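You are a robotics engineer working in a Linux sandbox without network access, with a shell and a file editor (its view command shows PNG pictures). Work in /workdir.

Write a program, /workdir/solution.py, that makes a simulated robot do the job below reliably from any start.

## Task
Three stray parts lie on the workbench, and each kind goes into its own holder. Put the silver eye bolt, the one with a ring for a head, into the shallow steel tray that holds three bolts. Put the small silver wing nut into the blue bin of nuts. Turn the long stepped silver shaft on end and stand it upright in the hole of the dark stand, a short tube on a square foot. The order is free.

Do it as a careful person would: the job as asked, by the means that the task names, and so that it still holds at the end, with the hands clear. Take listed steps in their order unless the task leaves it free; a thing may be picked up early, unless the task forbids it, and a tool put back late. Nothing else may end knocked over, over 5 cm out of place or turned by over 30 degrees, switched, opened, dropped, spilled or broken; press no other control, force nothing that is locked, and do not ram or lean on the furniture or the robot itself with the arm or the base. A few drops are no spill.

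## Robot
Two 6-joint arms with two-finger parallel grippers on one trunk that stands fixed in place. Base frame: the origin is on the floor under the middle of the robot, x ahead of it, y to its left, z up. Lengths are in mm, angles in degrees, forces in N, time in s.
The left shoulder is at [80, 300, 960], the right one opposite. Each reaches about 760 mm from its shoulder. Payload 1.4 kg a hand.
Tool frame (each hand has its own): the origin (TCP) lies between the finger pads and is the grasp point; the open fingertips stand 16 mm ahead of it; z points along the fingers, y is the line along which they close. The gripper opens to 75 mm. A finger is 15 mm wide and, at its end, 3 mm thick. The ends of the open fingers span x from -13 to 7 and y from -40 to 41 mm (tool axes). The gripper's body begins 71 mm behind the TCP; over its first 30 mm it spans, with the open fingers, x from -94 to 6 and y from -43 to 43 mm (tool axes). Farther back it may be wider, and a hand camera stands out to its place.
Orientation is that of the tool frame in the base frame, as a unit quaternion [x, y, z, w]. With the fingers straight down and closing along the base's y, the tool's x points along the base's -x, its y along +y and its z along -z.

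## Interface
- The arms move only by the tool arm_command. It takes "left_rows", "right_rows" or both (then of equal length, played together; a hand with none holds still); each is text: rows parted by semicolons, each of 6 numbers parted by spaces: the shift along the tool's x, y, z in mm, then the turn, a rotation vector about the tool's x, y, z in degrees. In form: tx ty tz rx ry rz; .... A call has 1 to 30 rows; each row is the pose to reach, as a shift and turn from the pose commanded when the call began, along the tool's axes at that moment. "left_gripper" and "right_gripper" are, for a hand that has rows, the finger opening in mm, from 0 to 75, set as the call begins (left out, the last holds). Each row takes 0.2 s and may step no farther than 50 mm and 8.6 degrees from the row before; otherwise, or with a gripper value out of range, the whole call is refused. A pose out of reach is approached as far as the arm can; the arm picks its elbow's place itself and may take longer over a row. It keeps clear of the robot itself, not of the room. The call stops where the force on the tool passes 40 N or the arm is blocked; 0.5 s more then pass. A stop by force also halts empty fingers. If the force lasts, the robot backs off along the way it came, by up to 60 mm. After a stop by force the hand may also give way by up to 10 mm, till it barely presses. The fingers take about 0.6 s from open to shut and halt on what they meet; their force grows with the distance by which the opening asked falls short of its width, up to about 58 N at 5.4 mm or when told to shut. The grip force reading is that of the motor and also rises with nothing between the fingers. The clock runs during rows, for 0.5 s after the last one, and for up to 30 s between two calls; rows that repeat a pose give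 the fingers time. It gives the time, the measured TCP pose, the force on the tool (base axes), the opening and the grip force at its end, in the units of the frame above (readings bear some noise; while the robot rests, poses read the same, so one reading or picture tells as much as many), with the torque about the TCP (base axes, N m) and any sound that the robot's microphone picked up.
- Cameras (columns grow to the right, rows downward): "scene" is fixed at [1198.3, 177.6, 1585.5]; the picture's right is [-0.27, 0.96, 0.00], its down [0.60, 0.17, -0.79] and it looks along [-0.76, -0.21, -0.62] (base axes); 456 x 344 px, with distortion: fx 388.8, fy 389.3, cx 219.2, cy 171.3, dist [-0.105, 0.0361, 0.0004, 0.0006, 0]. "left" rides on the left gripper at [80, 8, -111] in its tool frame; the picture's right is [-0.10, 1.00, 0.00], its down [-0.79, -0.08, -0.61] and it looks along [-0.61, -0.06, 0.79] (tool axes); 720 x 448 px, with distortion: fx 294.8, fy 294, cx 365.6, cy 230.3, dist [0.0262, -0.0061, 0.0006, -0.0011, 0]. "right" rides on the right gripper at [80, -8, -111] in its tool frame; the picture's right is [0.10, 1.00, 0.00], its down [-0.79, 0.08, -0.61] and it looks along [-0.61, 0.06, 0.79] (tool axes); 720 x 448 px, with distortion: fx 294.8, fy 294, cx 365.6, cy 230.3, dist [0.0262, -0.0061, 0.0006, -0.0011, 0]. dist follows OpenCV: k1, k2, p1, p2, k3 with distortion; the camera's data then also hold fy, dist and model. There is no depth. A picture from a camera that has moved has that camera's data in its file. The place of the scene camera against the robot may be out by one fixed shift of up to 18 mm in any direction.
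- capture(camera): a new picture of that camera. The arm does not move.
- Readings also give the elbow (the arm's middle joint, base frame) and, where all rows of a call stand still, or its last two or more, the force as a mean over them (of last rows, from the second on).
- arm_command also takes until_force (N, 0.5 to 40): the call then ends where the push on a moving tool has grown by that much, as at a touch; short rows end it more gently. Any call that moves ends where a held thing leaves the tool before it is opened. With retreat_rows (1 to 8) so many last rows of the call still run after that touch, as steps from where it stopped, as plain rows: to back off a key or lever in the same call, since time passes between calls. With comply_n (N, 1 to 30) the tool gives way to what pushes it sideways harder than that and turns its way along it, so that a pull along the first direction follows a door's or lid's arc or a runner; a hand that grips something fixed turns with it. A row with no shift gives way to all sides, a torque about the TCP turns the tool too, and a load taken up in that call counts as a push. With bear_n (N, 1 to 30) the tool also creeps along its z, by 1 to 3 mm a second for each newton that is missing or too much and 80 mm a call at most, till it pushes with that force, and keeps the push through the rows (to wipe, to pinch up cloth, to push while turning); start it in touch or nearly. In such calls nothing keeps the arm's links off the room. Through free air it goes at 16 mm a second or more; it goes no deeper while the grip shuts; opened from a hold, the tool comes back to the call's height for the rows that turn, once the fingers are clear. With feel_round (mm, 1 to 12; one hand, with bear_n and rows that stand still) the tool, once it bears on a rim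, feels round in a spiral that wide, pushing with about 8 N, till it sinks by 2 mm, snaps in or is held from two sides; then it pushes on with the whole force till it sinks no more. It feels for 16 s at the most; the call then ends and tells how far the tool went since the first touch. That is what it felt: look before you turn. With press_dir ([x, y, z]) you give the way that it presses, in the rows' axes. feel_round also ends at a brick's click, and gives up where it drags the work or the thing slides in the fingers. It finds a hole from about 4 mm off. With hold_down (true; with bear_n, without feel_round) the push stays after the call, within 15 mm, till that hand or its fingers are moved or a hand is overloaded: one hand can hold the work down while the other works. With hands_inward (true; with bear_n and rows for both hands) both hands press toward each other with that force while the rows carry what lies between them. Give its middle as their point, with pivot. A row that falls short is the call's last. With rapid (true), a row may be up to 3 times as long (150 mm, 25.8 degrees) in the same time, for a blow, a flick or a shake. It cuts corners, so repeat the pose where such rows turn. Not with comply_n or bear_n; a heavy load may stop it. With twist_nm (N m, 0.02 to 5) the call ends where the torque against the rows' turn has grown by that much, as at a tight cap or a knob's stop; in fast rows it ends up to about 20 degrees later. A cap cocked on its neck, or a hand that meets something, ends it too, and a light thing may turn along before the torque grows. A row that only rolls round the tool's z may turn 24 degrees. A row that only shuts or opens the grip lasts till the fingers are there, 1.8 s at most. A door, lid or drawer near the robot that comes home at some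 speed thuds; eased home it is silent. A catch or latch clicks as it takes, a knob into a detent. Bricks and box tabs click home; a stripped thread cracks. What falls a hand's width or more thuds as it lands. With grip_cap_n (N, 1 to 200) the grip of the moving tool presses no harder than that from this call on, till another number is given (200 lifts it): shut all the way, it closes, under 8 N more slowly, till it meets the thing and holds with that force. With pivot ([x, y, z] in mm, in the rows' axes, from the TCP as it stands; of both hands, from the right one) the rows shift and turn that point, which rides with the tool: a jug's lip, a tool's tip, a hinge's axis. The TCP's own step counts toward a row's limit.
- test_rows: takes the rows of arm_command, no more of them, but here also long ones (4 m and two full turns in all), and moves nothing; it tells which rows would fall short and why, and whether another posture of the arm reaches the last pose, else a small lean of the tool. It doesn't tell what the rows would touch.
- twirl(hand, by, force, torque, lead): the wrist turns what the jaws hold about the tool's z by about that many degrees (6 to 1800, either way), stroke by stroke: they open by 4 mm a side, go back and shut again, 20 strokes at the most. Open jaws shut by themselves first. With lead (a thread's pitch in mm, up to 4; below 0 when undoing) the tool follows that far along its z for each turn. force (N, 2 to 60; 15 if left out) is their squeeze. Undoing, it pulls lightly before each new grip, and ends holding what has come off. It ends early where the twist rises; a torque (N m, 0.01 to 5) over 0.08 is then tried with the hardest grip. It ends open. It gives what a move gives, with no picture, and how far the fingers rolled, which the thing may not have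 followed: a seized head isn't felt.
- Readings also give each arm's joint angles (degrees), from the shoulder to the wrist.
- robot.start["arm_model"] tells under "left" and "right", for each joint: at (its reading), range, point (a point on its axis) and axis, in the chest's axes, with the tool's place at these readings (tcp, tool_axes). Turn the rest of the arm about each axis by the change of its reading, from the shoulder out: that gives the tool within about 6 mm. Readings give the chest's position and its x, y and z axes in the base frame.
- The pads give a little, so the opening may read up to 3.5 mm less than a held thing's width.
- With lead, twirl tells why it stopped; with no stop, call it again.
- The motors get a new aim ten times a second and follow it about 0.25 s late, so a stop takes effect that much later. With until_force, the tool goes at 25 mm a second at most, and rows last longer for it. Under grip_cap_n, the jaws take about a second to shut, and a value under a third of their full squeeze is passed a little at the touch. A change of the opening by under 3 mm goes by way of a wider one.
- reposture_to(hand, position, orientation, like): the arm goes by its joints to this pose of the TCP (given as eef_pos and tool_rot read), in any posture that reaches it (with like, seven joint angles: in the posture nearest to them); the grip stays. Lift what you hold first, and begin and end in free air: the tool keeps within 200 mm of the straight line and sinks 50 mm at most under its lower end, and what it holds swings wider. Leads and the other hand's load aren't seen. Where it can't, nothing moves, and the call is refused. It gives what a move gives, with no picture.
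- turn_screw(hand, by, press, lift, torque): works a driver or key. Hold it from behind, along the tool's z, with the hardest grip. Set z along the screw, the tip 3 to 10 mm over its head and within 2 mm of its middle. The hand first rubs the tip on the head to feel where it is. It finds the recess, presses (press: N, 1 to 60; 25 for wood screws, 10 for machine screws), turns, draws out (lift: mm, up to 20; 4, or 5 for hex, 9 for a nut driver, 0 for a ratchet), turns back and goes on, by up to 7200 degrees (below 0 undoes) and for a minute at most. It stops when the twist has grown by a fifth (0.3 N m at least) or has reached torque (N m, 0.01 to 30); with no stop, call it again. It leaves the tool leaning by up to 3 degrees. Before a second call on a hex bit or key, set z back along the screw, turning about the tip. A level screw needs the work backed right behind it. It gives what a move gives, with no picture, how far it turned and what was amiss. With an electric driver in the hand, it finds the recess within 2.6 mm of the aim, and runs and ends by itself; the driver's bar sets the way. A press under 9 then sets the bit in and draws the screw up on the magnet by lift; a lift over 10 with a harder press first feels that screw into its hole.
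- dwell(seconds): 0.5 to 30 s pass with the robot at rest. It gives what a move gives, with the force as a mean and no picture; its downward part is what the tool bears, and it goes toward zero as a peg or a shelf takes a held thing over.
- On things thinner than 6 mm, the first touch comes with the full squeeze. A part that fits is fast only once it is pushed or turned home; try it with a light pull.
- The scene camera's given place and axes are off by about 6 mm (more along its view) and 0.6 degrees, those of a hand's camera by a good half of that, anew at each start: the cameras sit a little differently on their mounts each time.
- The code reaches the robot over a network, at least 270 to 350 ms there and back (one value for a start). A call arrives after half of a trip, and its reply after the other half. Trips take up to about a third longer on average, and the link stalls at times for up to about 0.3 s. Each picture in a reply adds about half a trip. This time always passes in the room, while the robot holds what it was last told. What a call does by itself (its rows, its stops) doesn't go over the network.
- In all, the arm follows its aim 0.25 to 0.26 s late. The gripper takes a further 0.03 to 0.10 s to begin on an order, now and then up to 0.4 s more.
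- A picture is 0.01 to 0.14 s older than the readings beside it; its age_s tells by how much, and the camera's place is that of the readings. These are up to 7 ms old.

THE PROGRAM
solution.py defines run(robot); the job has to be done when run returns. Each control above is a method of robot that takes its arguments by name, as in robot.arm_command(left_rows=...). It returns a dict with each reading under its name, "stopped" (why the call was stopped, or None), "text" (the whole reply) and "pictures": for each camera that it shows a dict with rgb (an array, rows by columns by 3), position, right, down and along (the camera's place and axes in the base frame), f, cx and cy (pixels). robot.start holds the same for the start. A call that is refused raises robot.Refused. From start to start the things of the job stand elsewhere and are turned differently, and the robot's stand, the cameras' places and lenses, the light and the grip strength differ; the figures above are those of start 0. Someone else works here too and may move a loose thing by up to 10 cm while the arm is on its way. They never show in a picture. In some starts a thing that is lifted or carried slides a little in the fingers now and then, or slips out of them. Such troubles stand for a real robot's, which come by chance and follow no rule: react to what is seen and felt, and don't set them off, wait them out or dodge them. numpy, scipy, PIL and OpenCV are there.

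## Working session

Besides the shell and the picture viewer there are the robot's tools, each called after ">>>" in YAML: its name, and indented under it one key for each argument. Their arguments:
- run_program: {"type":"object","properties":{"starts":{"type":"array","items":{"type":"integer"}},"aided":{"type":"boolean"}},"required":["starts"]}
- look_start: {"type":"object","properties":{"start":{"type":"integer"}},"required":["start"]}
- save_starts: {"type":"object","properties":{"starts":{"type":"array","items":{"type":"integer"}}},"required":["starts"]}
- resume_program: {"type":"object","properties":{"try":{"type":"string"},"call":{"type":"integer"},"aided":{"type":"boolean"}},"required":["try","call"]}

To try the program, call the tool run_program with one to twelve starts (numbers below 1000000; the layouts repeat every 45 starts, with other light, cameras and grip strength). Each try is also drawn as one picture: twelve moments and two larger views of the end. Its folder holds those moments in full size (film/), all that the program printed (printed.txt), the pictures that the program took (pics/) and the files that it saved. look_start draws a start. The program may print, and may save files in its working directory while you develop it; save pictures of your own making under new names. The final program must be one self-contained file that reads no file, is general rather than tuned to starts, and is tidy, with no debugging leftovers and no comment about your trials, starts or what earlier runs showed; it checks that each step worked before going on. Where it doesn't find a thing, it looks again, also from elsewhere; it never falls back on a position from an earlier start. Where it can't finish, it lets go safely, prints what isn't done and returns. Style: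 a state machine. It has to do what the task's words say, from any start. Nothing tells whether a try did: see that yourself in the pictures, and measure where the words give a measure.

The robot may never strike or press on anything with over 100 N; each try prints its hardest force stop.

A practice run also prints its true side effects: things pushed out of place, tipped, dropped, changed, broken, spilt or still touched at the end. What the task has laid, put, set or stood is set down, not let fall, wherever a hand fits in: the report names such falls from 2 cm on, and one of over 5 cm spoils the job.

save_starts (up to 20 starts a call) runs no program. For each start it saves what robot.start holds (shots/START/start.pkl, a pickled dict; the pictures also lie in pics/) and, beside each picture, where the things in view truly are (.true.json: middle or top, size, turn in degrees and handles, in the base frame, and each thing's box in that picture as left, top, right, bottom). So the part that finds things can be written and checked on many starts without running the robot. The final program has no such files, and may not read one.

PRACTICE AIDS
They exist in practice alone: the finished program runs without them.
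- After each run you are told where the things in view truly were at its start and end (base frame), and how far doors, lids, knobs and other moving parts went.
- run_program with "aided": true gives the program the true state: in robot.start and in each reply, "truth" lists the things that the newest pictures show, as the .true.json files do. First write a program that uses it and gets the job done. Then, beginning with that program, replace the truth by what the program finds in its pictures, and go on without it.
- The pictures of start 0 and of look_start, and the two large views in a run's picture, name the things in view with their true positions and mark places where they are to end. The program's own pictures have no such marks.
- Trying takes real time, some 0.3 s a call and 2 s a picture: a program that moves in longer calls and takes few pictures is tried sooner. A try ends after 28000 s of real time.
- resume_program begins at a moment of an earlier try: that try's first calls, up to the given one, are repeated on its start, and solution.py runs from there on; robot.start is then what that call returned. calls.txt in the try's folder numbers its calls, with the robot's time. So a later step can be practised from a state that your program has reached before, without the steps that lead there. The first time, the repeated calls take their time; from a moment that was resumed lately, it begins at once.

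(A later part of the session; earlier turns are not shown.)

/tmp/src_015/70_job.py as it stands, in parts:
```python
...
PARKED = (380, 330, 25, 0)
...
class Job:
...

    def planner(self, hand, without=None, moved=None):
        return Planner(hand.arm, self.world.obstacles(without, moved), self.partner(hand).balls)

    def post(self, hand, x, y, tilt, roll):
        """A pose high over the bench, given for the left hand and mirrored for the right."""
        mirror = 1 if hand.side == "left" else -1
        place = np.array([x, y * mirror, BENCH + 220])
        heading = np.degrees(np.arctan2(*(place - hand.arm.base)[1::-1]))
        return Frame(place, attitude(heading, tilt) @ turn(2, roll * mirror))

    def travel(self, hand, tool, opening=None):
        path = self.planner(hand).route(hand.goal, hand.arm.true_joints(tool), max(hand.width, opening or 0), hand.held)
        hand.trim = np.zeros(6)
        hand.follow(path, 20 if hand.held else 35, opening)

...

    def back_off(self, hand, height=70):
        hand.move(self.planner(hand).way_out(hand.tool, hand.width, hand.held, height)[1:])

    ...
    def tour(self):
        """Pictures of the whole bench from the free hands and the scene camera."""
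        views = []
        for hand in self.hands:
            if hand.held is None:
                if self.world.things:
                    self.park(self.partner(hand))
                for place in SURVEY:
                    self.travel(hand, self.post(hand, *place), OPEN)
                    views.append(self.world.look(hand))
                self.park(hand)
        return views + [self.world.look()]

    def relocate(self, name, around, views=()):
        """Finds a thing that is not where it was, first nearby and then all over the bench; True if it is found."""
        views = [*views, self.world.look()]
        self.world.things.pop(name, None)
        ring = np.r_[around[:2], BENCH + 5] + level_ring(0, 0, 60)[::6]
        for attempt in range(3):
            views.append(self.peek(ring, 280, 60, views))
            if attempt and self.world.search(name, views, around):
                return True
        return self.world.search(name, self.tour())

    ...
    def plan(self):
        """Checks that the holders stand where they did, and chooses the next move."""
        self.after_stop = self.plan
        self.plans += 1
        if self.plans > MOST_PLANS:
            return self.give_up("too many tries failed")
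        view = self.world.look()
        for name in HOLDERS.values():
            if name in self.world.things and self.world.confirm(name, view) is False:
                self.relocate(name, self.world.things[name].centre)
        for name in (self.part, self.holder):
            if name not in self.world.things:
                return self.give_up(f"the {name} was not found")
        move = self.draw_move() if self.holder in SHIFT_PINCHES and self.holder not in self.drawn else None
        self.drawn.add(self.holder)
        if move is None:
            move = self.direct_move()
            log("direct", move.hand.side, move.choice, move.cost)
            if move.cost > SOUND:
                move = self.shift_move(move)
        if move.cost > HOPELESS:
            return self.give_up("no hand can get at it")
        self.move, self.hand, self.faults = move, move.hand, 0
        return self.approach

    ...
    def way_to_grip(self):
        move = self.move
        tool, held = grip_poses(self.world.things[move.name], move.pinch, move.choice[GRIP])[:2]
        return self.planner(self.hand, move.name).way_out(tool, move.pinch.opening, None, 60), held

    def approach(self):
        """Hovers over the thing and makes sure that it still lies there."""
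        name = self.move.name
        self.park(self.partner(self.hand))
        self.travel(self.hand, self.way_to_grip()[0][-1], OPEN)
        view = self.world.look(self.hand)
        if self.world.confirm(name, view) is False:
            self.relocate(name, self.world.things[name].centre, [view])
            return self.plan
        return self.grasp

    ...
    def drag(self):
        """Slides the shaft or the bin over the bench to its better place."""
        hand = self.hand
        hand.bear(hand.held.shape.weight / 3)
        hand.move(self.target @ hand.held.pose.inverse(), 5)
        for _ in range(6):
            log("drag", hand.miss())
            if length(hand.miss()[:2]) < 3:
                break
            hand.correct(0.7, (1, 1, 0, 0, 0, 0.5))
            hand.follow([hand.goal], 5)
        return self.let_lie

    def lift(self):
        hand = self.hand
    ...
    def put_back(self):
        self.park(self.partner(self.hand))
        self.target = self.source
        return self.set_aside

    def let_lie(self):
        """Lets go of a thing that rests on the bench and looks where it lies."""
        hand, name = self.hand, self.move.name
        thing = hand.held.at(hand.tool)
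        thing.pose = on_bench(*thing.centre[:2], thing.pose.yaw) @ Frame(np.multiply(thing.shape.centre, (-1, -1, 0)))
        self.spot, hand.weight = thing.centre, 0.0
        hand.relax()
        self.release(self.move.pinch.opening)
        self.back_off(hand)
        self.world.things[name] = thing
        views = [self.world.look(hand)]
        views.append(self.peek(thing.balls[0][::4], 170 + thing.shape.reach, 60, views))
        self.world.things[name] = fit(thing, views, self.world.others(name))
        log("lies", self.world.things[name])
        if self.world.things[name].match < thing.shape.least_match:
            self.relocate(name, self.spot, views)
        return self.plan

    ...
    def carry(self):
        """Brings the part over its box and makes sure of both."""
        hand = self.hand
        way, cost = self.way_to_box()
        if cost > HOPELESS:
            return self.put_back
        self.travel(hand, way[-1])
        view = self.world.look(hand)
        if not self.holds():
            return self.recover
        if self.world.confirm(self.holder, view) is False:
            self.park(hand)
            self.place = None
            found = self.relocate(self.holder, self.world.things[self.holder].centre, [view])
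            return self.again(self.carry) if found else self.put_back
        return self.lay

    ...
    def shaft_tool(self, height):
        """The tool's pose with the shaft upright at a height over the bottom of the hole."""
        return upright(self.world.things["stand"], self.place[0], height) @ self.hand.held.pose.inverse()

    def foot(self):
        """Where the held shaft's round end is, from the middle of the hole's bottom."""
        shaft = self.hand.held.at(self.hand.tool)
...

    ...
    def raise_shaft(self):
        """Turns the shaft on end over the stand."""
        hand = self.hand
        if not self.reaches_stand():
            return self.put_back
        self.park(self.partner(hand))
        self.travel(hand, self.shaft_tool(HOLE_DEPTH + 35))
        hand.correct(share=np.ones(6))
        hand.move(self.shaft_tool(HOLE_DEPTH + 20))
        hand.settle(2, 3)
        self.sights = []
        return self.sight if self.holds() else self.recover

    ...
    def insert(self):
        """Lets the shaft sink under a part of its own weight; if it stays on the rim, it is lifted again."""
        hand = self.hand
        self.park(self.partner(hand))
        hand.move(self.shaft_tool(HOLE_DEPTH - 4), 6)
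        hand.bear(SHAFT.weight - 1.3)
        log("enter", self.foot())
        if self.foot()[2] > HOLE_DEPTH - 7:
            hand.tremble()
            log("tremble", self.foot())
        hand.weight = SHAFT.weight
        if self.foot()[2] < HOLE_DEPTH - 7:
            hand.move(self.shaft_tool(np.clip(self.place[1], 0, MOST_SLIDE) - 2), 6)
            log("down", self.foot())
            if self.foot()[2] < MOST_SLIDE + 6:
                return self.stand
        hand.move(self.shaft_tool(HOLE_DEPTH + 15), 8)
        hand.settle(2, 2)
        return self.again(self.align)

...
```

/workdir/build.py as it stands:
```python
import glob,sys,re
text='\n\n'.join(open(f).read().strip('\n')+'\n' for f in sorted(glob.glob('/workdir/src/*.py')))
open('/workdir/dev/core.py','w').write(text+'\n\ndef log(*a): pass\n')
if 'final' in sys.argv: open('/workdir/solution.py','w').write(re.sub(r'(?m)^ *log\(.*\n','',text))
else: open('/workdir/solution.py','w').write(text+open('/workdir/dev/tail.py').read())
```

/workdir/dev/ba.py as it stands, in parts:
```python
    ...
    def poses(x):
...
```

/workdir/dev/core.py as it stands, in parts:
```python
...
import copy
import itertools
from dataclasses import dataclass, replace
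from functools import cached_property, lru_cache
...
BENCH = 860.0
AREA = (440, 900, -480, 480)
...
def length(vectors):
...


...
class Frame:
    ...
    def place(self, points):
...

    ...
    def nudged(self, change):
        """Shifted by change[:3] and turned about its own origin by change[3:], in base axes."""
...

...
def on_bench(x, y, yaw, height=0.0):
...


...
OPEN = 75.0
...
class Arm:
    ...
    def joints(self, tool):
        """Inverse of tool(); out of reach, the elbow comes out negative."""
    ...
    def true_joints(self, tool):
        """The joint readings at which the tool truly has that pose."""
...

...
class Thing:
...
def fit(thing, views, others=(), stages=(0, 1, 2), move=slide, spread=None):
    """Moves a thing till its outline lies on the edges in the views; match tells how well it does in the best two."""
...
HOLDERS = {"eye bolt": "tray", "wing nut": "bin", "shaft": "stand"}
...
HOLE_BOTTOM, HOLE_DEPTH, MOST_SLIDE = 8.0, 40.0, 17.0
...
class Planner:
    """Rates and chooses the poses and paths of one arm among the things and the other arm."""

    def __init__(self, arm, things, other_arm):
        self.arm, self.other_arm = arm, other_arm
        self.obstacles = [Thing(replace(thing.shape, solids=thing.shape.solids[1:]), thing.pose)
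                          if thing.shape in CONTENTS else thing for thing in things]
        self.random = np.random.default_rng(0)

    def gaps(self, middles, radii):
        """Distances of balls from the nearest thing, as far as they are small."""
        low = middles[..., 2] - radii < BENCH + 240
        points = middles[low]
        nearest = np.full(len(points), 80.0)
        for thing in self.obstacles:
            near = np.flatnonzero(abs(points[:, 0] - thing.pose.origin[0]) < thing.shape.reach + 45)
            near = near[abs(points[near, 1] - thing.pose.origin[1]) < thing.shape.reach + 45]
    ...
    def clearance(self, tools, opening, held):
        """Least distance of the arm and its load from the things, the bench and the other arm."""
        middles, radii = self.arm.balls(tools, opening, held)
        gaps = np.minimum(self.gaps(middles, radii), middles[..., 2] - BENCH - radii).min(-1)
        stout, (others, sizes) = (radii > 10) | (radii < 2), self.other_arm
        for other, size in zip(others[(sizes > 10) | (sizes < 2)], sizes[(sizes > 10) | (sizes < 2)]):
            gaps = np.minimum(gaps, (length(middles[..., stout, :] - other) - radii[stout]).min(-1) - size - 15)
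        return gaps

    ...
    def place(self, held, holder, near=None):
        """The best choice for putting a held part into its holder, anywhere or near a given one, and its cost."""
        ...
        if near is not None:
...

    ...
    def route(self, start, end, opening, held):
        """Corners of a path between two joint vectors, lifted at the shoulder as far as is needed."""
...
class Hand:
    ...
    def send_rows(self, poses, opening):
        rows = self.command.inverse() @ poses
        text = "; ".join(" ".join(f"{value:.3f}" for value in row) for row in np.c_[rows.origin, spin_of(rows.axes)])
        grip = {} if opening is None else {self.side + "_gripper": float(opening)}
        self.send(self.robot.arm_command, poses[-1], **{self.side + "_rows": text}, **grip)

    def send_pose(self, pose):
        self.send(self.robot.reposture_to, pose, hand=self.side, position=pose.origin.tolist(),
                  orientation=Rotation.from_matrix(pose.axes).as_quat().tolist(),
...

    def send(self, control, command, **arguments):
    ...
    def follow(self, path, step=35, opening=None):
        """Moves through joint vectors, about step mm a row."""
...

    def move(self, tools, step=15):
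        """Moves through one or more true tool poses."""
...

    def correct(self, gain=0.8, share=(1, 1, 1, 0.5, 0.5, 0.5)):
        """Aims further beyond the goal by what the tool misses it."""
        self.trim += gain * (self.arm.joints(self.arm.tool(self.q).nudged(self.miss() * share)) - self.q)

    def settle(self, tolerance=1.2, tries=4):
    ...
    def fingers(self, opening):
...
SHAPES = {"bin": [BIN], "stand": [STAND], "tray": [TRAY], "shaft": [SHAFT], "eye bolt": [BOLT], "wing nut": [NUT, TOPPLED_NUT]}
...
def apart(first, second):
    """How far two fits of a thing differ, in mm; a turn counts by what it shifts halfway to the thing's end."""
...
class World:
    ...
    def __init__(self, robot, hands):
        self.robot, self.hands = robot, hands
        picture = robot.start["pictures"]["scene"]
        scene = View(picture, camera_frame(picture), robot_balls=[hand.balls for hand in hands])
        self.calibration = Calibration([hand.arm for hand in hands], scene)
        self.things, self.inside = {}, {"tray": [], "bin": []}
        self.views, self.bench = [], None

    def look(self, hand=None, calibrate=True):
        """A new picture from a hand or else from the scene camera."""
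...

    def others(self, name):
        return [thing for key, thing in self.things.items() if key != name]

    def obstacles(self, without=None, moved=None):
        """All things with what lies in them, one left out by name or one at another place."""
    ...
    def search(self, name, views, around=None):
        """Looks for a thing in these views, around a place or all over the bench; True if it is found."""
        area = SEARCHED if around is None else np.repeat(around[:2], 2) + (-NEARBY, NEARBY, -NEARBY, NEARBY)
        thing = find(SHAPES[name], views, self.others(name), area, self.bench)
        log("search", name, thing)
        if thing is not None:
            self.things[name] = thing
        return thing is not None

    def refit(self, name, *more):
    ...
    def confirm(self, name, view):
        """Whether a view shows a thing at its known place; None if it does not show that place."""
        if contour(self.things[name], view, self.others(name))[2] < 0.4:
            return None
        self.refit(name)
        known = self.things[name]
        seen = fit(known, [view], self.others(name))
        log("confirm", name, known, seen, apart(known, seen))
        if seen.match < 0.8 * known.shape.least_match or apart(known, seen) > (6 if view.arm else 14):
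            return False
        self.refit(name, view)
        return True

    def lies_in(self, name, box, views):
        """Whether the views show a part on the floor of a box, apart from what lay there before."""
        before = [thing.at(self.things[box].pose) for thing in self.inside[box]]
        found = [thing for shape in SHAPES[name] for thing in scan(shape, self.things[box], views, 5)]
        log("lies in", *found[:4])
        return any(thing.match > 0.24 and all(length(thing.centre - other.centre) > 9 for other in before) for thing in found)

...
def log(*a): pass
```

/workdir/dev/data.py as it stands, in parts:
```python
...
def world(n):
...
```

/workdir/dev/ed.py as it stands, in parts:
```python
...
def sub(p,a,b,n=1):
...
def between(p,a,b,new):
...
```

```bash
cd /workdir && cat src/40_things.py; cat dev/tail.py; cat dev/ed.py; cat dev/lg dev/st dev/rs; cat dev/pl.py
```

```text
# ---------------------------------------------------------------- finding things

SEARCHED = (430, 920, -500, 420)
BLURS = (3.5, 1.6, 0.7)


@dataclass(eq=False)
class Thing:
    shape: Shape
    pose: Frame
    match: float = 0.0
    views: tuple = ()

    @property
    def centre(self):
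        return self.pose.place(np.array([self.shape.centre], float))[..., 0, :]

    @property
    def balls(self):
        return self.pose.place(self.shape.balls[:, :3]), self.shape.balls[:, 3]

    def at(self, frame):
        """The thing, whose pose is given in a frame, in the base frame."""
        return Thing(self.shape, frame @ self.pose)

    def distance(self, points):
        return self.shape.distance((points - self.pose.origin) @ self.pose.axes)

    def beside(self, points):
        """Signed distance of points from the thing as seen from above."""
        return self.distance(points * (1, 1, 0) + (0, 0, BENCH + self.shape.levels[0][1]))

    def hides(self, points, eye):
        return self.shape.hides(*((place - self.pose.origin) @ self.pose.axes for place in (points, eye)))


@lru_cache(maxsize=10)
def materials(view):
    """For each pixel: how unlike the bench it is, and how like each colour of the things."""
    colour = np.log(blur(view.rgb.astype(np.float32), 0.7) + 8)
    tone = np.dstack([colour.mean(-1), colour[..., 0] - colour[..., 2], np.ones(view.wood.shape, np.float32)])
    known = cv2.resize(tone * view.wood[..., None], None, fx=0.25, fy=0.25, interpolation=cv2.INTER_AREA)
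    bench = cv2.resize(blur(known, 7) + 1e-3 * known.mean((0, 1)) + 1e-9, tuple(view.size))
    darker, cooler = (bench[..., i] / bench[..., 2] - tone[..., i] for i in (0, 1))
    glare = cv2.morphologyEx((view.rgb.min(-1) > 215).astype(np.uint8), cv2.MORPH_OPEN, np.ones((7, 7), np.uint8))
    strange = np.clip(np.hypot(darker / 0.4, cooler / 0.2) * 1.5 - 0.5, 0, 1) * (1 - glare)
    strange = cv2.morphologyEx(strange, cv2.MORPH_CLOSE, np.ones((3, 3), np.uint8))
    blue = np.clip((-tone[..., 1] - 0.25) / 0.2, 0, 1)
    grey = (1 - blue) * np.clip((0.2 + cooler) / 0.15, 0, 1)
    images = {"strange": strange, "blue": blue, "steel": grey * np.clip((1.9 - darker) / 0.5, 0, 1),
              "dark": grey * np.clip((darker - 0.5) / 0.3, 0, 1)}
    return {name: (1 + 254 * image).astype(np.uint8) * (view.depth == 255) for name, image in images.items()}


@lru_cache(maxsize=10)
def edge_fields(view):
    """The picture's edges as unit vectors of twice their normal's angle, for each of BLURS."""
    colour = np.log(blur(view.rgb.astype(np.float32), 0.7) + 12)
    tone = np.dstack([colour.mean(-1), colour[..., 0] - colour[..., 2]])
    across, down = cv2.Sobel(tone, -1, 1, 0, scale=1 / 8), cv2.Sobel(tone, -1, 0, 1, scale=1 / 8)
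    field = np.dstack([(across ** 2 - down ** 2).sum(-1), (2 * across * down).sum(-1)])
    field /= cv2.dilate(length(field), np.ones((3, 3), np.uint8))[..., None] + 0.04 ** 2
    return [(np.tanh(blur(field, sigma) * max(1, 0.7 * sigma)) * 127).astype(np.int8) for sigma in BLURS]


def contour(thing, view, others=()):
    """The points of a thing's outline that a view sees, in the thing's frame; their normals; the share seen."""
    eye = (view.camera.origin - thing.pose.origin) @ thing.pose.axes
    places, along, radius = np.split(thing.shape.outline, [3, 6], 1)
    normal = np.cross(along, places - eye)
    points = places + normal / length(normal)[:, None] * radius
    facing = ~thing.shape.hides(points, eye)
    points, along = points[facing], along[facing]
    placed = thing.pose.place(points)
    shown = view.shows(placed)
    for other in others:
        shown &= ~other.hides(placed, view.camera.origin)
    step = view.project(thing.pose.place(points + along)[shown]) - view.project(placed[shown])
    angle = 2 * np.arctan2(step[:, 0], -step[:, 1])
    return points[shown], np.stack([np.cos(angle), np.sin(angle)], -1) * length(step)[:, None], shown.mean()


def slide(pose, change):
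    """A pose moved in the plane of the bench by x, y and yaw."""
    return Frame(pose.origin + change * (1, 1, 0), turn(2, change[..., 2]) @ pose.axes)


def fit(thing, views, others=(), stages=(0, 1, 2), move=slide, spread=None):
    """Moves a thing till its outline lies on the edges in the views; match tells how well it does in the best two."""
    views = tuple(view for view in views if contour(thing, view, others)[2] > 0.3)
    spread = np.array([6, 6, 480 / max(thing.shape.reach, 30)] if spread is None else spread)
    count = len(spread)
    for stage in stages:
        probes = move(thing.pose, np.vstack([np.zeros(count), np.eye(count)]))
        terms = []
        for view in views:
            points, normals = contour(thing, view, others)[:2]
            pixels = view.project(probes.place(points)).astype(np.float32).reshape(count + 1, -1)
            if len(points) > 5:
                field = edge_fields(view)[stage].astype(np.float32)
                terms.append((field, pixels[0], pixels[1:] - pixels[0], normals.ravel().astype(np.float32) / 127))
        if not terms:
            return Thing(thing.shape, thing.pose)
        sizes = np.array([length(term[3].reshape(-1, 2)).sum() * 127 for term in terms])

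        def responses(changes):
            return np.array([
                cv2.remap(field, (start + changes.astype(np.float32) @ slope).reshape(len(changes), -1, 2), None,
                          cv2.INTER_LINEAR).reshape(len(changes), -1) @ normals for field, start, slope, normals in terms])

        def cost(changes):
            return 0.002 * ((changes / spread) ** 2).sum(-1) - responses(changes).sum(0) / sizes.sum()

        tries = np.stack(table(*[np.linspace(-1, 1, 5 if count == 3 else 3)] * count), -1) * spread / 2.5 ** stage
        change = evolve(cost, tries, spread / 2.5 ** stage / 2, count, 4, 15)[0]
        match = np.sort(responses(change[None])[:, 0] / sizes)[-2:].mean()
        thing = Thing(thing.shape, move(thing.pose, change), float(match), views)
    return thing


def lean(pose, change):
    """The upright shaft's pose, shifted by x, y and z and leant about its foot."""
    change = np.concatenate([change, 0 * change[..., :1]], -1)
    return (pose @ SHAFT_FOOT).nudged(change) @ SHAFT_FOOT.inverse()


def fit_upright(shaft, views):
    return fit(shaft, views, (), (0, 1, 2), lean, (5, 5, 5, 2, 2))


def fit_held(held, tool, views, shifts, angles):
    """The best match for a part that may have slid along the tool's x and z and turned about its y."""
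    def slip(pose, change):
        x, z, angle = np.moveaxis(change, -1, 0)
        return tool @ Frame(np.stack([x, 0 * x, z], -1), turn(1, angle)) @ tool.inverse() @ pose

    starts = [Thing(held.shape, slip(tool @ held.pose, change)) for change in np.stack(table(shifts, 0, angles), -1)]
    found = sorted((fit(part, views, (), (0,), slip, (8, 8, 6)) for part in starts), key=lambda part: -part.match)
    return max((fit(part, views, (), (1, 2), slip, (8, 8, 6)) for part in found[:4]), key=lambda part: part.match)


def anchored(view, thing):
    """A copy of a view whose camera is moved so that it sees a thing exactly at its known place."""
    view = copy.copy(view)
    view.camera = thing.pose @ fit(thing, [view], (), (1, 2)).pose.inverse() @ view.camera
    return view


def candidates(shape, views, others, area, count=16):
    """Places where no view sees wood through a thing but some do around it, each with its score."""
    step = 3.0 if shape.reach > 60 else 2.0
    reach = np.arange(-int(shape.reach / step) - 5, int(shape.reach / step) + 6) * step
    yaws = np.arange(0, shape.period, np.clip(600 / shape.reach, 6, 20))
    points = bench_grid(area, step)
    score = np.zeros((len(yaws),) + points.shape[:2], np.float32)
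    for level, section in shape.levels:
        points[..., 2] = BENCH + level
        strange, colour = (np.array([view.sample(materials(view)[name], points) for view in views])
                           for name in ("strange", shape.colour))
        solid = (strange.sum(0, np.float32) / 255 / np.maximum((strange > 0).sum(0, np.float32), 1)) ** 2
        free = np.ones_like(solid)
        for other in others:
            free *= other.beside(points) > 3
        body, around = solid * colour.max(0) / 255 * free, solid * free
        for sheet, yaw in zip(score, yaws):
            x, y = np.meshgrid(reach, reach, indexing="ij")
            gap = shape.distance(np.stack([x, y, np.full_like(x, section)], -1) @ turn(2, yaw))
            inside, band = gap <= 0, (gap > 2) & (gap < 9)
            sheet += cv2.filter2D(body, -1, inside / inside.sum(), borderType=cv2.BORDER_CONSTANT)
            sheet -= cv2.filter2D(around, -1, band / band.sum())
    found = []
    for _ in range(count):
        k, i, j = np.unravel_index(score.argmax(), score.shape)
        if score[k, i, j] < 0.15 * len(shape.levels):
            break
        found.append((Thing(shape, on_bench(*points[i, j, :2], yaws[k])), score[k, i, j] / len(shape.levels)))
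        alike = abs((yaws - yaws[k] + shape.period / 2) % shape.period - shape.period / 2) < 25
        near = int(max(8, shape.reach / 5) / step)
        score[alike, max(i - near, 0):i + near + 1, max(j - near, 0):j + near + 1] = 0
    return found


def find(shapes, views, others, area, bench=None):
    """The best match for a thing in an area, clear of the others and, if that is known, on the bench; or None."""
    def ranked(found):
        found = [(thing, score) for thing, score in found
                 if all(np.mean(other.beside(thing.balls[0]) < 0) < 0.15 for other in others)
                 and (bench is None or bench.margin(thing.centre[None, None]) > 0)]
        return sorted(found, key=lambda pair: -pair[0].match - 0.3 * pair[1])

    found = ranked((fit(thing, views, (), (0, 1)), score)
                   for shape in shapes for thing, score in candidates(shape, views, others, area))
    found = ranked((fit(thing, views, others, (1, 2)), score) for thing, score in found[:4])
    return found[0][0] if found and found[0][0].match > found[0][0].shape.least_match else None


def scan(shape, box, views, count):
    """The best matches for a shape on the floor of the tray or bin, found by trying it all over."""
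    x, y = table(*[np.arange(11 - half, half - 9, 3) for half in box.shape.floor[:2]])
    yaws = np.arange(0, shape.period, np.clip(450 / shape.reach, 10, 20))
    poses = box.pose @ Frame(np.c_[x, y, x * 0 + box.shape.floor[2]], turn(2, yaws)[:, None])
    middles = Thing(shape, poses[0]).centre
    views = [view for view in views if view.arm is not None]
    score, weight = np.zeros(poses.origin.shape[:2]), 0.3
    for view in views:
        seen = view.shows(middles) & ~box.hides(middles, view.camera.origin)
        if seen.any():
            field = edge_fields(view)[1].astype(np.float32) / 127
            seen = seen * 250 / length(view.camera.origin - box.pose.origin)
            weight += seen
            typical = np.flatnonzero(seen)[length(middles[seen > 0] - middles[seen > 0].mean(0)).argmin()]
            for sheet, row in zip(score, poses):
                points, normals = contour(Thing(shape, row[typical]), view)[:2]
                if len(points) > 5:
                    sheet += (view.sample(field, row.place(points)) * normals).sum((1, 2)) / length(normals).sum() * seen
    places, radii = Thing(shape, box.pose.inverse() @ poses).balls
    score *= (abs(places[..., :2]) + radii[:, None] < box.shape.floor[:2]).all((-1, -2)) / weight
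    found = []
    while len(found) < count and score.max() > 0.05:
        best = np.unravel_index(score.argmax(), score.shape)
        found.append(fit(Thing(shape, poses[best]), views, [box], (1, 2)))
        score[:, Thing(shape, poses[best]).distance(middles) < 9] = 0
    return sorted(found, key=lambda thing: -thing.match)


def contents(box, views):
    shape, most = CONTENTS[box.shape]
    return [thing for thing in scan(shape, box, views, most + 3)[:most] if thing.match > shape.least_match]


class Bench:
    """How far each place is from the bench's edge and from things of no known shape."""

    STEP = 4

    def __init__(self, views, things):
        points = bench_grid(SEARCHED, self.STEP)
        strange = np.array([view.sample(materials(view)["strange"], points) for view in views])
        for image, view in zip(strange, views):
            for thing in things:
                image[thing.hides(points, view.camera.origin)] = 0
        free = ((strange > 0) & (strange < 128)).sum(0) >= np.maximum(0.4 * (strange > 0).sum(0), 1)
        for thing in things:
            free |= thing.beside(points) < 14
        free = cv2.morphologyEx(free.astype(np.uint8), cv2.MORPH_CLOSE, np.ones((5, 5), np.uint8))
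        free = cv2.copyMakeBorder(free, 1, 1, 1, 1, cv2.BORDER_CONSTANT, value=0)
        inner, outer = (cv2.distanceTransform(mask, cv2.DIST_L2, 5) for mask in (free, 1 - free))
        self.room = (inner - outer) * self.STEP

    def margin(self, points):
        cells = ((points[..., 1::-1] - SEARCHED[2::-2]) / self.STEP + 1).astype(np.float32)
        return cv2.remap(self.room, cells, None, cv2.INTER_LINEAR, borderMode=cv2.BORDER_REPLICATE)


import sys, os, io, pickle, traceback; sys.path.insert(0,'/workdir/dev')
from proxy import Proxy
CONFIG={}; exec(open('/workdir/dev/config.py').read(),CONFIG)
def show(a):
    if isinstance(a,Thing): return f"<{a.centre[0]:.1f} {a.centre[1]:.1f} {a.centre[2]:.0f} y{a.pose.yaw:.0f} m{a.match:.2f} v{len(a.views)}>"
    if isinstance(a,(float,np.floating)): return f"{a:.2f}"
    return a
def named():
    G=globals(); d={k:v for k,v in G.items() if isinstance(v,(Shape,Pinch)) or (isinstance(v,type) and v.__module__==Job.__module__)}
    d.update({'P:'+k:v for k,v in PINCHES.items()}); d['PROXY']=PROXY; return d
def checkpoint(job,state):
    ids={id(v):k for k,v in named().items()}; os.makedirs('ck',exist_ok=True)
    big={id(getattr(v,a)):a for v in job.world.views+job.world.calibration.views for a in ('rgb','depth','wood')}
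    class P(pickle.Pickler):
        def persistent_id(s,o):
            if id(o) in big:
                f=os.path.abspath(f'ck/a{id(o)}.npz')
                if not os.path.exists(f): np.savez_compressed(f,o)
                return f
            return ids.get(id(o))
    with open(f'ck/{PROXY.count():03d}_{state}.pkl','wb') as f: P(f).dump((job,state))
def restore(path):
    d=named()
    class U(pickle.Unpickler):
        def persistent_load(s,k): return np.load(k)['arr_0'] if k.startswith('/') else d[k]
    return U(open(path,'rb')).load()
def log(*a):
    PROXY.note('>',*map(show,a))
    if a[0]=='STATE':
        if a[1]==CONFIG.get('STOP') and PROXY.count()>PROXY.base: raise KeyboardInterrupt
        if a[1] not in('survey','rise'): checkpoint(JOB,a[1])
    if 'hook' in CONFIG: CONFIG['hook'](globals(),*a)
def run(robot):
    global PROXY,JOB
    PROXY=Proxy(robot)
    try:
        if CONFIG.get('RESUME'):
            PROXY.base=int(os.path.basename(CONFIG['RESUME'])[:3]); JOB,state=restore(CONFIG['RESUME']); JOB.rise=getattr(JOB,CONFIG.get('STATE') or state)
            for h in JOB.hands: h.reply=robot.start
        else:
            JOB=Job(PROXY)
            if CONFIG.get('ORDER'): JOB.waiting=list(CONFIG['ORDER'])
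        if 'before' in CONFIG: CONFIG['before'](globals())
        JOB.run()
    except KeyboardInterrupt: pass
    except Exception: PROXY.note(traceback.format_exc()); raise
    finally: PROXY.save()
import glob
def path(p): return glob.glob(f'/workdir/src/{p}*.py')[0] if p[0].isdigit() else p
def sub(p,a,b,n=1):
    p=path(p); s=open(p).read(); assert a in s,(p,a); open(p,'w').write(s.replace(a,b) if n==0 else s.replace(a,b,n))
def between(p,a,b,new):
    p=path(p); s=open(p).read(); i=s.index(a); j=s.index(b,i) if b else len(s); open(p,'w').write(s[:i]+new+s[j:])
#!/bin/bash
# lg RUN [from-regex] : compact log
sed -E 's/ \{\}//; s/ cpu 0\.[0-9]//; s/arm_c //; s/ F \[[^]]*\]//; s/ t [0-9.]+//; s/repos l n 1/p/; s/\[ +/[/g; s/ +/ /g; s/(left|right)_gripper/g/' /workdir/runs/$1/calls.log | cut -c1-${W:-170}
#!/bin/bash
# st RUN [regex]: decisions only
W=${W:-150} /workdir/dev/lg $1 | grep -E "^>|REFUSED|stopped|heard" | grep -vE "^> (near|touch|confirm|peek|place|drag|STATE (rise|survey|choose|approach|grasp|lift|lay|align))" | grep -E "${2:-.}"
#!/bin/bash
# rs [RUN CALL [STATE]] : choose checkpoint to resume; no args clears
cd /workdir; sed -i '/^RESUME/d;/^STATE/d' dev/config.py
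if [ -n "$1" ]; then f=$(ls -t $PWD/runs/$1/ck/$(printf %03d $2)_${3:-*}.pkl | tail -1); echo "RESUME='$f'" >> dev/config.py; echo $f; fi
python build.py
from data import *
class B:
    def margin(s,p): return np.minimum(p[...,0]-476,780-p[...,0])
for n in map(int,sys.argv[1:]):
    T,C,A=world(n); T.pop('eye bolt',0); T.pop('wing nut',0); t0=time.time()
    other=A['right'].balls(Frame((380,-330,1080),attitude(0,25)),75)
    P=Planner(A['left'],[t for k,t in T.items() if k!='shaft']+C,other)
    I=P.ideals(T['shaft'],T['stand'])
    c,cost=P.shift(T['shaft'],SHIFT_PINCHES['shaft'][1],P,I,B()); s=Thing(SHAFT,slide(T['shaft'].pose,c[5:])); j,jc=P.job(s,T['stand'])
    print(n,np.array([r for g,r in I]),'shift',c,'%.1f'%cost,'job',j,'%.1f'%jc,'t%.0f'%(time.time()-t0),flush=True)
    held=grip_poses(s,PINCHES['shaft'],j[:5])[1]; tool=P.placing(held,T['stand'],j[None,5:])[0]; q=P.arm.true_joints(tool)[0]
    m,r=P.arm.balls(tool[0],46); print('   q',q,'low %.0f'%((m[:,2]-r).min()-860),'gap %.0f'%P.gaps(m,r).min(),P.arm.true_joints(raised(tool,50-np.clip(j[6],0,17)))[0])
```

```bash
cd /workdir && ls runs | tail -30; cat dev/proxy.py; cat dev/data.py | head -80; grep -il "reach" runs/*/calls.log | head -20; grep -ih "reach" runs/*/calls.log | cut -c1-400 | sort | uniq | head -8
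```

```text
008_start0
008_start1
008_start2
008_start3
008_start4
008_start5
008_start6
008_start7
009_start0
009_start1
010_start0
011_start0
012_start0
012_start1
012_start2
013_start0
013_start1
013_start2
014_start0
014_start1
014_start19
014_start32
015_start11
015_start17
015_start19
015_start26
015_start3
015_start32
016_start32
017_start32
import pickle,time,sys,numpy as np
class Proxy:
    def __init__(s,robot):
        s.r=robot; s.start=robot.start; s.Refused=robot.Refused; s.LOG=[('start',{},robot.start)]; s.f=open('calls.log','w'); s.t=time.time(); s.base=0; s.known={}
    def count(s): return s.base+len(s.LOG)-1
    def note(s,*a):
        with np.printoptions(precision=1,suppress=True,linewidth=200): print(*a,file=s.f,flush=True)
    def __getattr__(s,name):
        def call(**k):
            t=time.time()
            try: r=getattr(s.r,name)(**k)
            except s.Refused as e: s.note(name,'REFUSED',e); raise
            s.LOG.append((name,k,dict(r)))
            h='left' if ('left_rows' in k or k.get('hand')=='left') else 'right'
            if name=='capture': s.note(f'#{s.count()}',name,k['camera'],f'cpu {t-s.t:.1f}',*s.truth(r))
            else:
                extra=[l for l in r['text'].split('\n') if not l.startswith(('time','left_','right_','chest','left joints','right joints'))]
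                s.note(f'#{s.count()}',name[:5],h[0],'n',k.get(h+'_rows','').count(';')+1,{a:b for a,b in k.items() if 'rows' not in a and a not in('orientation','like','position','hand')},'t',r.get('time'),f'cpu {t-s.t:.1f}','pos',r.get(h+'_eef_pos'),'F',r.get(h+'_wrist_force'),'w',r.get(h+'_gripper_width'),r.get(h+'_grasp_force'),*extra,*s.truth(r))
            s.t=time.time()
            return r
        return call
    def truth(s,r):
        T=r.get('truth') or []; T=T.get('things',[]) if isinstance(T,dict) else T; out=[]
        for t in T:
            if t['name'] in ('layshaft','shaft stand','eye bolt','wing nut','bolt tray','parts bin'):
                d='|'+t['name'].split()[-1].replace('layshaft','shaft')+' '+' '.join(f'{v:.0f}' for v in t['centre'])+f" y{t['yaw']:.0f} t{t['tilt']:.0f}"
                if s.known.get(t['name'])!=d: out.append(d); s.known[t['name']]=d
        return out
    def save(s): pickle.dump(s.LOG,open('log.pkl','wb'))
import sys,pickle,json,os,glob,time; sys.path.insert(0,'/workdir/dev')
from core import *
np.set_printoptions(precision=1,suppress=True,linewidth=200)
NAMES={'eye bolt':'bolt','wing nut':'nut','layshaft':'shaft','bolt tray':'tray','parts bin':'bin','shaft stand':'stand'}
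def truth(n,all=False):
    out={}; rest=[]
    for f in sorted(glob.glob(f'/workdir/shots/{n%45}/pics/*.true.json')):
        for t in json.load(open(f))['things']:
            if t['name'] in NAMES: out[NAMES[t['name']]]=(*t['centre'][:2],t['yaw'])
            else: rest.append(t)
    if 'shaft' in out: out['shaft']=(out['shaft'][0],out['shaft'][1],-90)
    return (out,rest) if all else out
def survey(run,upto=None,verbose=False):
    L=pickle.load(open(f'/workdir/runs/{run}/log.pkl','rb')); st=L[0][2]
    arms={s:Arm(st,s) for s in SIDES}; pic=st['pictures']['scene']; cal=Calibration(arms.values(),View(pic,camera_frame(pic))); last=st; views=[cal.scene]
    for n,k,r in L[1:upto]:
        if n!='capture':
            if 'left_eef_pos' in r: last=r
            continue
        c=k['camera']
        if c=='scene': views.append(View(r['pictures'][c],cal.scene.camera)); continue
        a=arms[c]; q=a.joints(a.read(last)); v=View(r['pictures'][c],a.true_tool(q)@a.seat(),a,q); t=time.time(); cal.add(v,last[c+'_gripper_width']>74); views.append(v)
        if verbose: print(c,v.tied,round(time.time()-t,1))
    for v in views:
        if v.arm is None: v.camera=cal.scene.camera
        elif not v.tied: v.camera=v.arm.true_tool(v.q)@v.arm.seat()
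    return cal,views
def cached(run):
    f=f'/tmp/cache_{run}.pkl'
    if not os.path.exists(f):
        cal,views=survey(run); pickle.dump([(v.arm.side if v.arm else 'scene',dict(rgb=v.rgb,f=v.focal[0],fy=v.focal[1],cx=v.middle[0],cy=v.middle[1],dist=v.lens),v.camera.origin.copy(),v.camera.axes.copy(),v.tied,v.arm,v.q) for v in views],open(f,'wb'))
    out=[]
    for s,p,o,a,t,arm,q in pickle.load(open(f,'rb')):
        v=View(p,Frame(o,a),arm,q,[arm.balls(Frame(o,a)@arm.seat().inverse(),75)] if arm else []); v.tied=t; v.name=s; out.append(v)
    return out
def crop(v,point,mm,px=200,img=None,marks=()):
    """upright, look-at crop"""
    z=np.array(point)-v.camera.origin; d=length(z); z=z/d; x=np.cross(z,UP); x/=length(x); y=np.cross(z,x)
    g=(np.arange(px)-px/2+.5)*mm/px; P=point+g[None,:,None]*x+g[:,None,None]*y
    im=cv2.remap(v.rgb if img is None else img,v.project(P).astype(np.float32),None,cv2.INTER_CUBIC); im=np.ascontiguousarray(im[...,::-1])
    for pts,col in marks:
        r=np.reshape(pts,(-1,3))-v.camera.origin; u=np.c_[r@x,r@y]/(r@z)[:,None]*d*px/mm+px/2
        for a,b in u: cv2.circle(im,(int(a),int(b)),1 if px>250 else 0,col,-1)
    return im
def sees(v,p):
    u=v.project(np.array(p,float)); return 5<u[0]<v.size[0]-5 and 5<u[1]<(v.size[1]-5 if v.arm is None else 300)
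def grid(ims,cols,out='/tmp/m.png'):
    ims=list(ims)
    while len(ims)%cols: ims.append(ims[0]*0)
    cv2.imwrite(out,np.vstack([np.hstack(ims[i:i+cols]) for i in range(0,len(ims),cols)]))
SH=dict(bin=BIN,stand=STAND,tray=TRAY,shaft=SHAFT,bolt=BOLT,nut=NUT)
def found(n): return {k:Thing(s,Frame(*p)) for (k,s),p in zip(SH.items(),pickle.load(open('/tmp/found.pkl','rb'))[n])}
def world(n):
    tr,rest=truth(n,True); T={SH[k].name:Thing(SH[k],on_bench(*tr[k])) for k in SH if k in tr}
    t=T['tray'].pose.origin; T['shaft']=Thing(SHAFT,on_bench(t[0]-91,t[1]-20,-90))
    C=[Thing(FLANGE_BOLT,on_bench(t[0]+a,t[1]+b,0,2)) for a,b in((-19,-27),(-9,0),(1,27))]
    rng=np.random.default_rng(n)
    C+=[Thing(HEX_NUT,T['bin'].pose@Frame((x+rng.uniform(-6,6),y+rng.uniform(-6,6),4))) for x,y in [(a,b) for a in(-45,0,45) for b in(-80,-45,-10)]+[(-45,25)]]
    st=pickle.load(open(f'/workdir/shots/{n}/start.pkl','rb'))
    return T,C,{s:Arm(st,s) for s in SIDES}
def ck(run,pat='*_choose',idx=0):
    import core
    f=sorted(glob.glob(f'/workdir/runs/{run}/ck/{pat}.pkl'))[idx]; d=dict(vars(core)); d.update({'P:'+k:v for k,v in PINCHES.items()}); d['PROXY']=None
    class U(pickle.Unpickler):
        def persistent_load(s,k): return np.load(k)['arr_0'] if k.startswith('/') else d[k]
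    return U(open(f,'rb')).load()[0]
def sh(a): return 'None' if a is None else f"<{a.centre[0]:.1f} {a.centre[1]:.1f} y{a.pose.yaw:.0f} m{a.match:.2f} v{len(a.views)}>"
runs/009_start0/calls.log
runs/009_start1/calls.log
runs/013_start0/calls.log
runs/013_start1/calls.log
runs/013_start2/calls.log
runs/015_start17/calls.log
runs/015_start26/calls.log
runs/015_start32/calls.log
#111 arm_c l n 5 {'left_gripper': 28.9} t 317.9 cpu 0.0 pos [492.1, 122.7, 879.0] F [-1.6, 0.8, -0.9] w 28.9 0.0 left hand out of reach, approached as far as the arm can: row 1 (row 1: the arm can't take that pose from this posture; short by 0.0 mm and 6.0 degrees) |shaft 488 176 876 y0 t90
#113 arm_c l n 10 {} t 322.4 cpu 0.1 pos [493.9, 127.1, 933.5] F [10.6, -5.0, 2.1] w 41.6 0.1 left hand out of reach, approached as far as the arm can: row 8 (row 8: joint 4 at its end (1 is at the shoulder); short by 6.0 mm and 0.0 degrees) |shaft 494 176 877 y-180 t90
#115 arm_c l n 15 {'left_gripper': 75.0} t 328.5 cpu 3.0 pos [518.6, 120.3, 915.4] F [-3.6, 2.1, -0.8] w 74.9 0.1 left hand out of reach, approached as far as the arm can: row 8 (row 8: joint 4 at its end (1 is at the shoulder); short by 9.0 mm and 7.0 degrees)
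#115 arm_c l n 7 {} t 267.1 cpu 0.0 pos [757.0, 74.0, 988.8] F [-1.0, -0.8, 0.0] w 31.9 56.0 left hand out of reach, approached as far as the arm can: row 6 (row 6: the arm would meet the other arm; short by 13.0 mm and 2.0 degrees)
#118 arm_c l n 7 {} t 271.7 cpu 0.0 pos [754.7, 73.0, 993.1] F [15.7, -6.5, -1.0] w 75.2 0.2 left hand out of reach, approached as far as the arm can: row 1 (row 1: the arm would meet the other arm; short by 4.0 mm and 0.0 degrees)
#145 arm_c l n 5 {'left_gripper': 75.0} t 434.1 cpu 0.0 pos [725.2, 104.0, 1009.3] F [0.0, -0.1, 1.0] w 75.2 0.2 left hand out of reach, approached as far as the arm can: row 1 (row 1: the arm can't take that pose from this posture; short by 0.0 mm and 4.0 degrees) stops so far: 1
#82 arm_c r n 30 {} t 297.7 cpu 6.0 pos [562.6, -159.9, 1120.3] F [-5.7, -2.3, -0.5] w 11.4 49.7 right hand out of reach, approached as far as the arm can: row 27 (row 27: the arm would meet the other arm; short by 8.0 mm and 1.0 degrees) |nut 568 -161 1110 y149 t66
#92 arm_c r n 2 {} t 310.4 cpu 0.0 pos [741.7, -164.1, 938.9] F [-8.8, -1.5, 1.6] w 11.3 57.0 right hand out of reach, approached as far as the arm can: row 1 (row 1: the arm would meet the other arm; short by 8.0 mm and 1.0 degrees)
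```

```bash
cd /workdir && grep -h "^> drag" runs/01[3-7]*/calls.log | head -40; W=190 dev/lg 015_start32 | sed -n '/STATE drag/,/STATE plan/p' | head -40
```

```text
> drag [-17.1  -0.6  -1.5   0.    3.7   0.7]
> drag [-5.  -1.6 -1.6 -0.2  3.4 -0.1]
> drag [-2.9 -1.  -1.7 -0.3  3.6 -0.1]
> drag [-0.9 -0.7 -1.7 -0.5  3.6  0. ]
> drag [-9.5  1.1  0.4 -0.2  1.7  0.4]
> drag [-7.8  1.   0.5 -0.2  3.   0.6]
> drag [-4.9  0.7  0.9 -0.4  3.5  0.9]
> drag [-1.  -0.4  0.8 -0.4  3.8  0.8]
> drag [-13.9  -0.7  -1.   -0.4   3.1   1.6]
> drag [-5.8 -0.4 -1.  -0.8  3.7  0.8]
> drag [-3.5 -0.3 -0.8 -0.8  4.   0.9]
> drag [-0.2 -0.4 -0.8 -0.8  3.7  0.3]
> drag [-10.2  -0.4   0.8   0.1   2.3   1.1]
> drag [-9.1 -0.4  0.6 -0.2  3.5  0.6]
> drag [-3.7 -0.3  0.7 -0.1  4.   0.5]
> drag [-2.5 -0.4  0.8 -0.1  4.   0.6]
> drag [-7.7 -1.  -0.5 -0.2  1.6  0.8]
> drag [-6.8 -0.9 -0.2 -0.3  2.6  0.5]
> drag [-5.8 -0.9 -0.4 -0.4  3.3  0.4]
> drag [-4.7 -0.7 -0.2 -0.5  4.1  0.5]
> drag [-3.  -0.7  0.1 -0.3  4.8  0.5]
> drag [-1.8 -0.4 -0.1 -0.5  4.8  0.5]
> drag [-3.7 -0.2  0.  -0.5  1.1  0.9]
> drag [-3.5  0.1  0.1 -0.6  1.1  0.9]
> drag [-3.1  0.1  0.2 -0.4  1.7  0.7]
> drag [-2.5  0.1  0.3 -0.5  2.1  0.8]
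> drag [-6.6 -0.3 -1.1 -0.4  1.3  0.5]
> drag [-5.8  0.1 -0.9 -0.4  2.2  0.6]
> drag [-5.  -0.2 -0.9 -0.4  2.6  0.6]
> drag [-4.3  0.1 -1.2 -0.6  2.9  0.3]
> drag [-2.7 -0.1 -1.1 -0.5  3.4  0.4]
> drag [-16.    0.7  -1.2  -0.3   3.6   0.8]
> drag [-4.3 -0.7 -1.2 -0.5  3.3  0.2]
> drag [-2.8 -0.9 -1.2 -0.5  3.8  0.2]
> drag [-13.3  -0.4  -0.8  -0.1   3.    0.8]
> drag [-9.3 -0.4 -0.9 -0.1  3.9  0.9]
> drag [-1.7  0.2 -0.5 -0.3  3.5  0.2]
> drag [-1.1 -9.6  0.1 -1.5 -0.1 -0.3]
> drag [-0.7 -5.4 -0.2 -1.6 -0.  -0.5]
> drag [-0.9 -3.2 -0.1 -1.8 -0.1 -0.6]
> STATE drag shaft
#107 l n 2 pos [544.9, 119.0, 881.2] w 25.2 58.0
#108 l n 7 pos [566.6, 109.5, 924.2] w 25.1 58.1 |shaft 522 181 877 y-4 t91
> drag [-51.8 6. -48.3 3.2 15.4 0.9]
#109 l n 5 pos [513.8, 117.4, 900.6] w 24.9 58.0 |shaft 486 183 876 y0 t90
> drag [1. -1.9 -24.7 0.7 9.8 1. ]
> STATE let_lie shaft
#110 l n 3 pos [492.8, 122.3, 879.6] w 24.9 57.8 |shaft 487 177 878 y-24 t93
#111 l n 5 {'g': 28.9} pos [492.1, 122.7, 879.0] w 28.9 0.0 left hand out of reach, approached as far as the arm can: row 1 (row 1: the arm can't take that pose from this posture; short by 0
#112 l n 5 {'g': 42.0} pos [491.9, 122.3, 879.2] w 41.6 0.0 |shaft 490 176 877 y180 t90
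#113 l n 10 pos [493.9, 127.1, 933.5] w 41.6 0.1 left hand out of reach, approached as far as the arm can: row 8 (row 8: joint 4 at its end (1 is at the shoulder); short by 6.0 mm and 0.0 de
#114 capture left
> peek left [535.7 45.5 945.7] 7.80
#115 l n 15 {'g': 75.0} cpu 3.0 pos [518.6, 120.3, 915.4] w 74.9 0.1 left hand out of reach, approached as far as the arm can: row 8 (row 8: joint 4 at its end (1 is at the shoulder); short 
#116 capture left
> lies <512.9 160.0 876 y-92 m0.28 v2>
> STATE plan shaft
```

```bash
cd /workdir && cp -r src /tmp/src_017 && dev/py - <<'E'
from ed import *
sub('00','import itertools\n','')
# --- motion
sub('60','''        self.send(self.robot.arm_command, poses[-1], **{self.side + "_rows": text}, **grip)
''','''        self.send(self.robot.arm_command, poses[-1], **{self.side + "_rows": text}, **grip)
        if "out of reach" in self.reply["text"]:
            self.send_pose(poses[-1])
''')
sub('60','''    def correct(self, gain=0.8, share=(1, 1, 1, 0.5, 0.5, 0.5)):
        """Aims further beyond the goal by what the tool misses it."""
        self.trim += gain * (self.arm.joints(self.arm.tool(self.q).nudged(self.miss() * share)) - self.q)
''','''    def steady(self):
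        """Waits a moment while the tool reads far above its goal."""
        for _ in range(3):
            if self.miss()[2] > -20:
                break
            self.fingers(None)

    def correct(self, gain=0.8, share=(1, 1, 1, 0.5, 0.5, 0.5)):
        """Aims further beyond the goal by what the tool misses it."""
        miss = np.clip(self.miss() * share, -20, 20)
        self.trim += gain * (self.arm.joints(self.arm.tool(self.q).nudged(miss)) - self.q)
''')
sub('70','''        for _ in range(6):
            log("drag", hand.miss())
''','''        for _ in range(6):
            hand.steady()
            log("drag", hand.miss())
''')
sub('70','''            hand.follow([hand.goal], 5)
        return self.let_lie
''','''            hand.follow([hand.goal], 5)
        hand.steady()
        return self.let_lie
''')
# --- planner floor
sub('50','''    """Rates and chooses the poses and paths of one arm among the things and the other arm."""

    def __init__(self, arm, things, other_arm):
        self.arm, self.other_arm = arm, other_arm
''','''    """Rates and chooses the poses and paths of one arm among the things and the other arm.

    Paths and viewpoints also keep above a floor: the bench, or the top of things whose place is not known.
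    """

    def __init__(self, arm, things, other_arm, floor=BENCH):
        self.arm, self.other_arm, self.floor = arm, other_arm, floor
''')
sub('50','''        """Least distance of the arm and its load from the things, the bench and the other arm."""
        middles, radii = self.arm.balls(tools, opening, held)
        gaps = np.minimum(self.gaps(middles, radii), middles[..., 2] - BENCH - radii).min(-1)
''','''        """Least distance of the arm and its load from the things, the floor and the other arm."""
        middles, radii = self.arm.balls(tools, opening, held)
        floor = np.where(middles[..., 0] + radii > AREA[0], self.floor, BENCH)
        gaps = np.minimum(self.gaps(middles, radii), middles[..., 2] - floor - radii).min(-1)
''')
# --- world
sub('65','''        self.things, self.inside = {}, {"tray": [], "bin": []}
        self.views, self.bench = [], None
''','''        self.things, self.inside = {}, {"tray": [], "bin": []}
        self.lost, self.found_in = {}, {}
        self.views, self.bench = [], None
''')
sub('65','''    def others(self, name):''','''    def keep(self, name, thing):
        """Notes a thing's place, and the scene camera's last picture to compare later ones with."""
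        self.things[name] = thing
        self.found_in[name] = [view for view in self.views if view.arm is None][-1]
        self.lost.pop(name, None)

    def lose(self, name):
        """Forgets a thing's place, but not how high it reaches."""
        middles, radii = self.things.pop(name, Thing(SHAPES[name][0], on_bench(0, 0, 0))).balls
        self.lost[name] = (middles[:, 2] + radii).max()

    def others(self, name):''')
sub('65','''            self.things[name] = thing
        return thing is not None
''','''            self.keep(name, thing)
        return thing is not None
''')
sub('65','''        """Whether a view shows a thing at its known place; None if it does not show that place."""''','''        """Whether a hand's view shows a thing at its known place; None if it does not show that place."""''')
sub('65','''apart(known, seen) > (6 if view.arm else 14):''','''apart(known, seen) > 6:''')
sub('65','''    def lies_in(''','''    def unmoved(self, name, view):
        """Whether a view of the scene camera shows a holder just as the one in which it was found; None if it is hidden."""
        before, now = (fit(self.things[name], [each], self.others(name)) for each in (self.found_in[name], view))
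        log("unmoved", name, before, now, apart(before, now))
        return now.match > 0.6 * before.match and apart(before, now) < 8 if before.views and now.views else None

    def in_place(self, name, view):
        """Whether a thing has not been moved, going by a hand's view; for a holder the scene camera is asked first."""
        verdict = self.unmoved(name, self.look()) if name in HOLDERS.values() else None
        return (self.confirm(name, view) if verdict is None else verdict) is not False

    def lies_in(''')
# --- job
between('70','    def planner(self','    def post(','''    def planner(self, hand, without=None, moved=None):
        """A planner for a hand, whose partner will be parked unless it holds something."""
        partner = self.partner(hand)
        balls = partner.arm.balls(partner.tool if partner.held else self.post(partner, *PARKED), OPEN)
        return Planner(hand.arm, self.world.obstacles(without, moved), balls, max([BENCH, *self.world.lost.values()]))

''')
between('70','    def travel(self','    def back_off(','''    def go(self, hand, tool, opening):
        path = self.planner(hand).route(hand.goal, hand.arm.true_joints(tool), max(hand.width, opening or 0), hand.held)
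        hand.trim = np.zeros(6)
        hand.follow(path, 20 if hand.held else 35, opening)

    def park(self, hand):
        tool = self.post(hand, *PARKED)
        if length(hand.tool.origin - tool.origin) > 40:
            self.go(hand, tool, None if hand.held else OPEN)

    def travel(self, hand, tool, opening=None):
        if self.partner(hand).held is None:
            self.park(self.partner(hand))
        self.go(hand, tool, opening)

''')
sub('70','''                if self.world.things:
                    self.park(self.partner(hand))
''','')
sub('70','''        self.world.things.pop(name, None)
        ring''','''        self.world.lose(name)
        ring''')
sub('70','''self.world.confirm(name, view) is False:
                self.relocate(name, self.world.things[name].centre)''','''self.world.unmoved(name, view) is False:
                self.relocate(name, self.world.things[name].centre)''')
sub('70','''        self.park(self.partner(self.hand))
        self.travel(self.hand, self.way_to_grip()[0][-1], OPEN)
        view = self.world.look(self.hand)
        if self.world.confirm(name, view) is False:''','''        self.travel(self.hand, self.way_to_grip()[0][-1], OPEN)
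        view = self.world.look(self.hand)
        if not self.world.in_place(name, view):''')
sub('70','''        self.park(self.partner(self.hand))
        self.target = self.source''','''        self.target = self.source''')
sub('70','''        self.world.things[name] = fit(thing, views, self.world.others(name))
''','''        views.append(self.world.look())
        self.world.keep(name, fit(thing, views, self.world.others(name)))
''')
sub('70','''        if self.world.confirm(self.holder, view) is False:
            self.park(hand)''','''        if not self.world.in_place(self.holder, view):
            self.park(hand)''')
sub('70','''        self.park(self.partner(hand))
        self.travel(hand, self.shaft_tool(HOLE_DEPTH + 35))''','''        self.travel(hand, self.shaft_tool(HOLE_DEPTH + 35))''')
sub('70','''            hand.move(self.shaft_tool(np.clip(self.place[1], 0, MOST_SLIDE) - 2), 6)
            log("down", self.foot())
            if self.foot()[2] < MOST_SLIDE + 6:
                return self.stand
''','''            rest = np.clip(self.place[1], 0, MOST_SLIDE)
            hand.move(self.shaft_tool(rest - 2), 6)
            for _ in range(4):
                log("down", self.foot())
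                if self.foot()[2] < rest + 2:
                    break
                hand.correct(0.8, (0, 0, 1, 0, 0, 0))
                hand.follow([hand.goal], 6)
            if self.foot()[2] < min(MOST_SLIDE + 6 + 3 * self.faults, 29):
                return self.stand
''')
E
python build.py && grep -n "park(" src/70_job.py
```

```text
76:    def park(self, hand):
83:            self.park(self.partner(hand))
136:                self.park(hand)
367:            self.park(hand)
475:        self.park(self.partner(hand))
515:        self.park(self.hand)
569:            self.park(hand)
```

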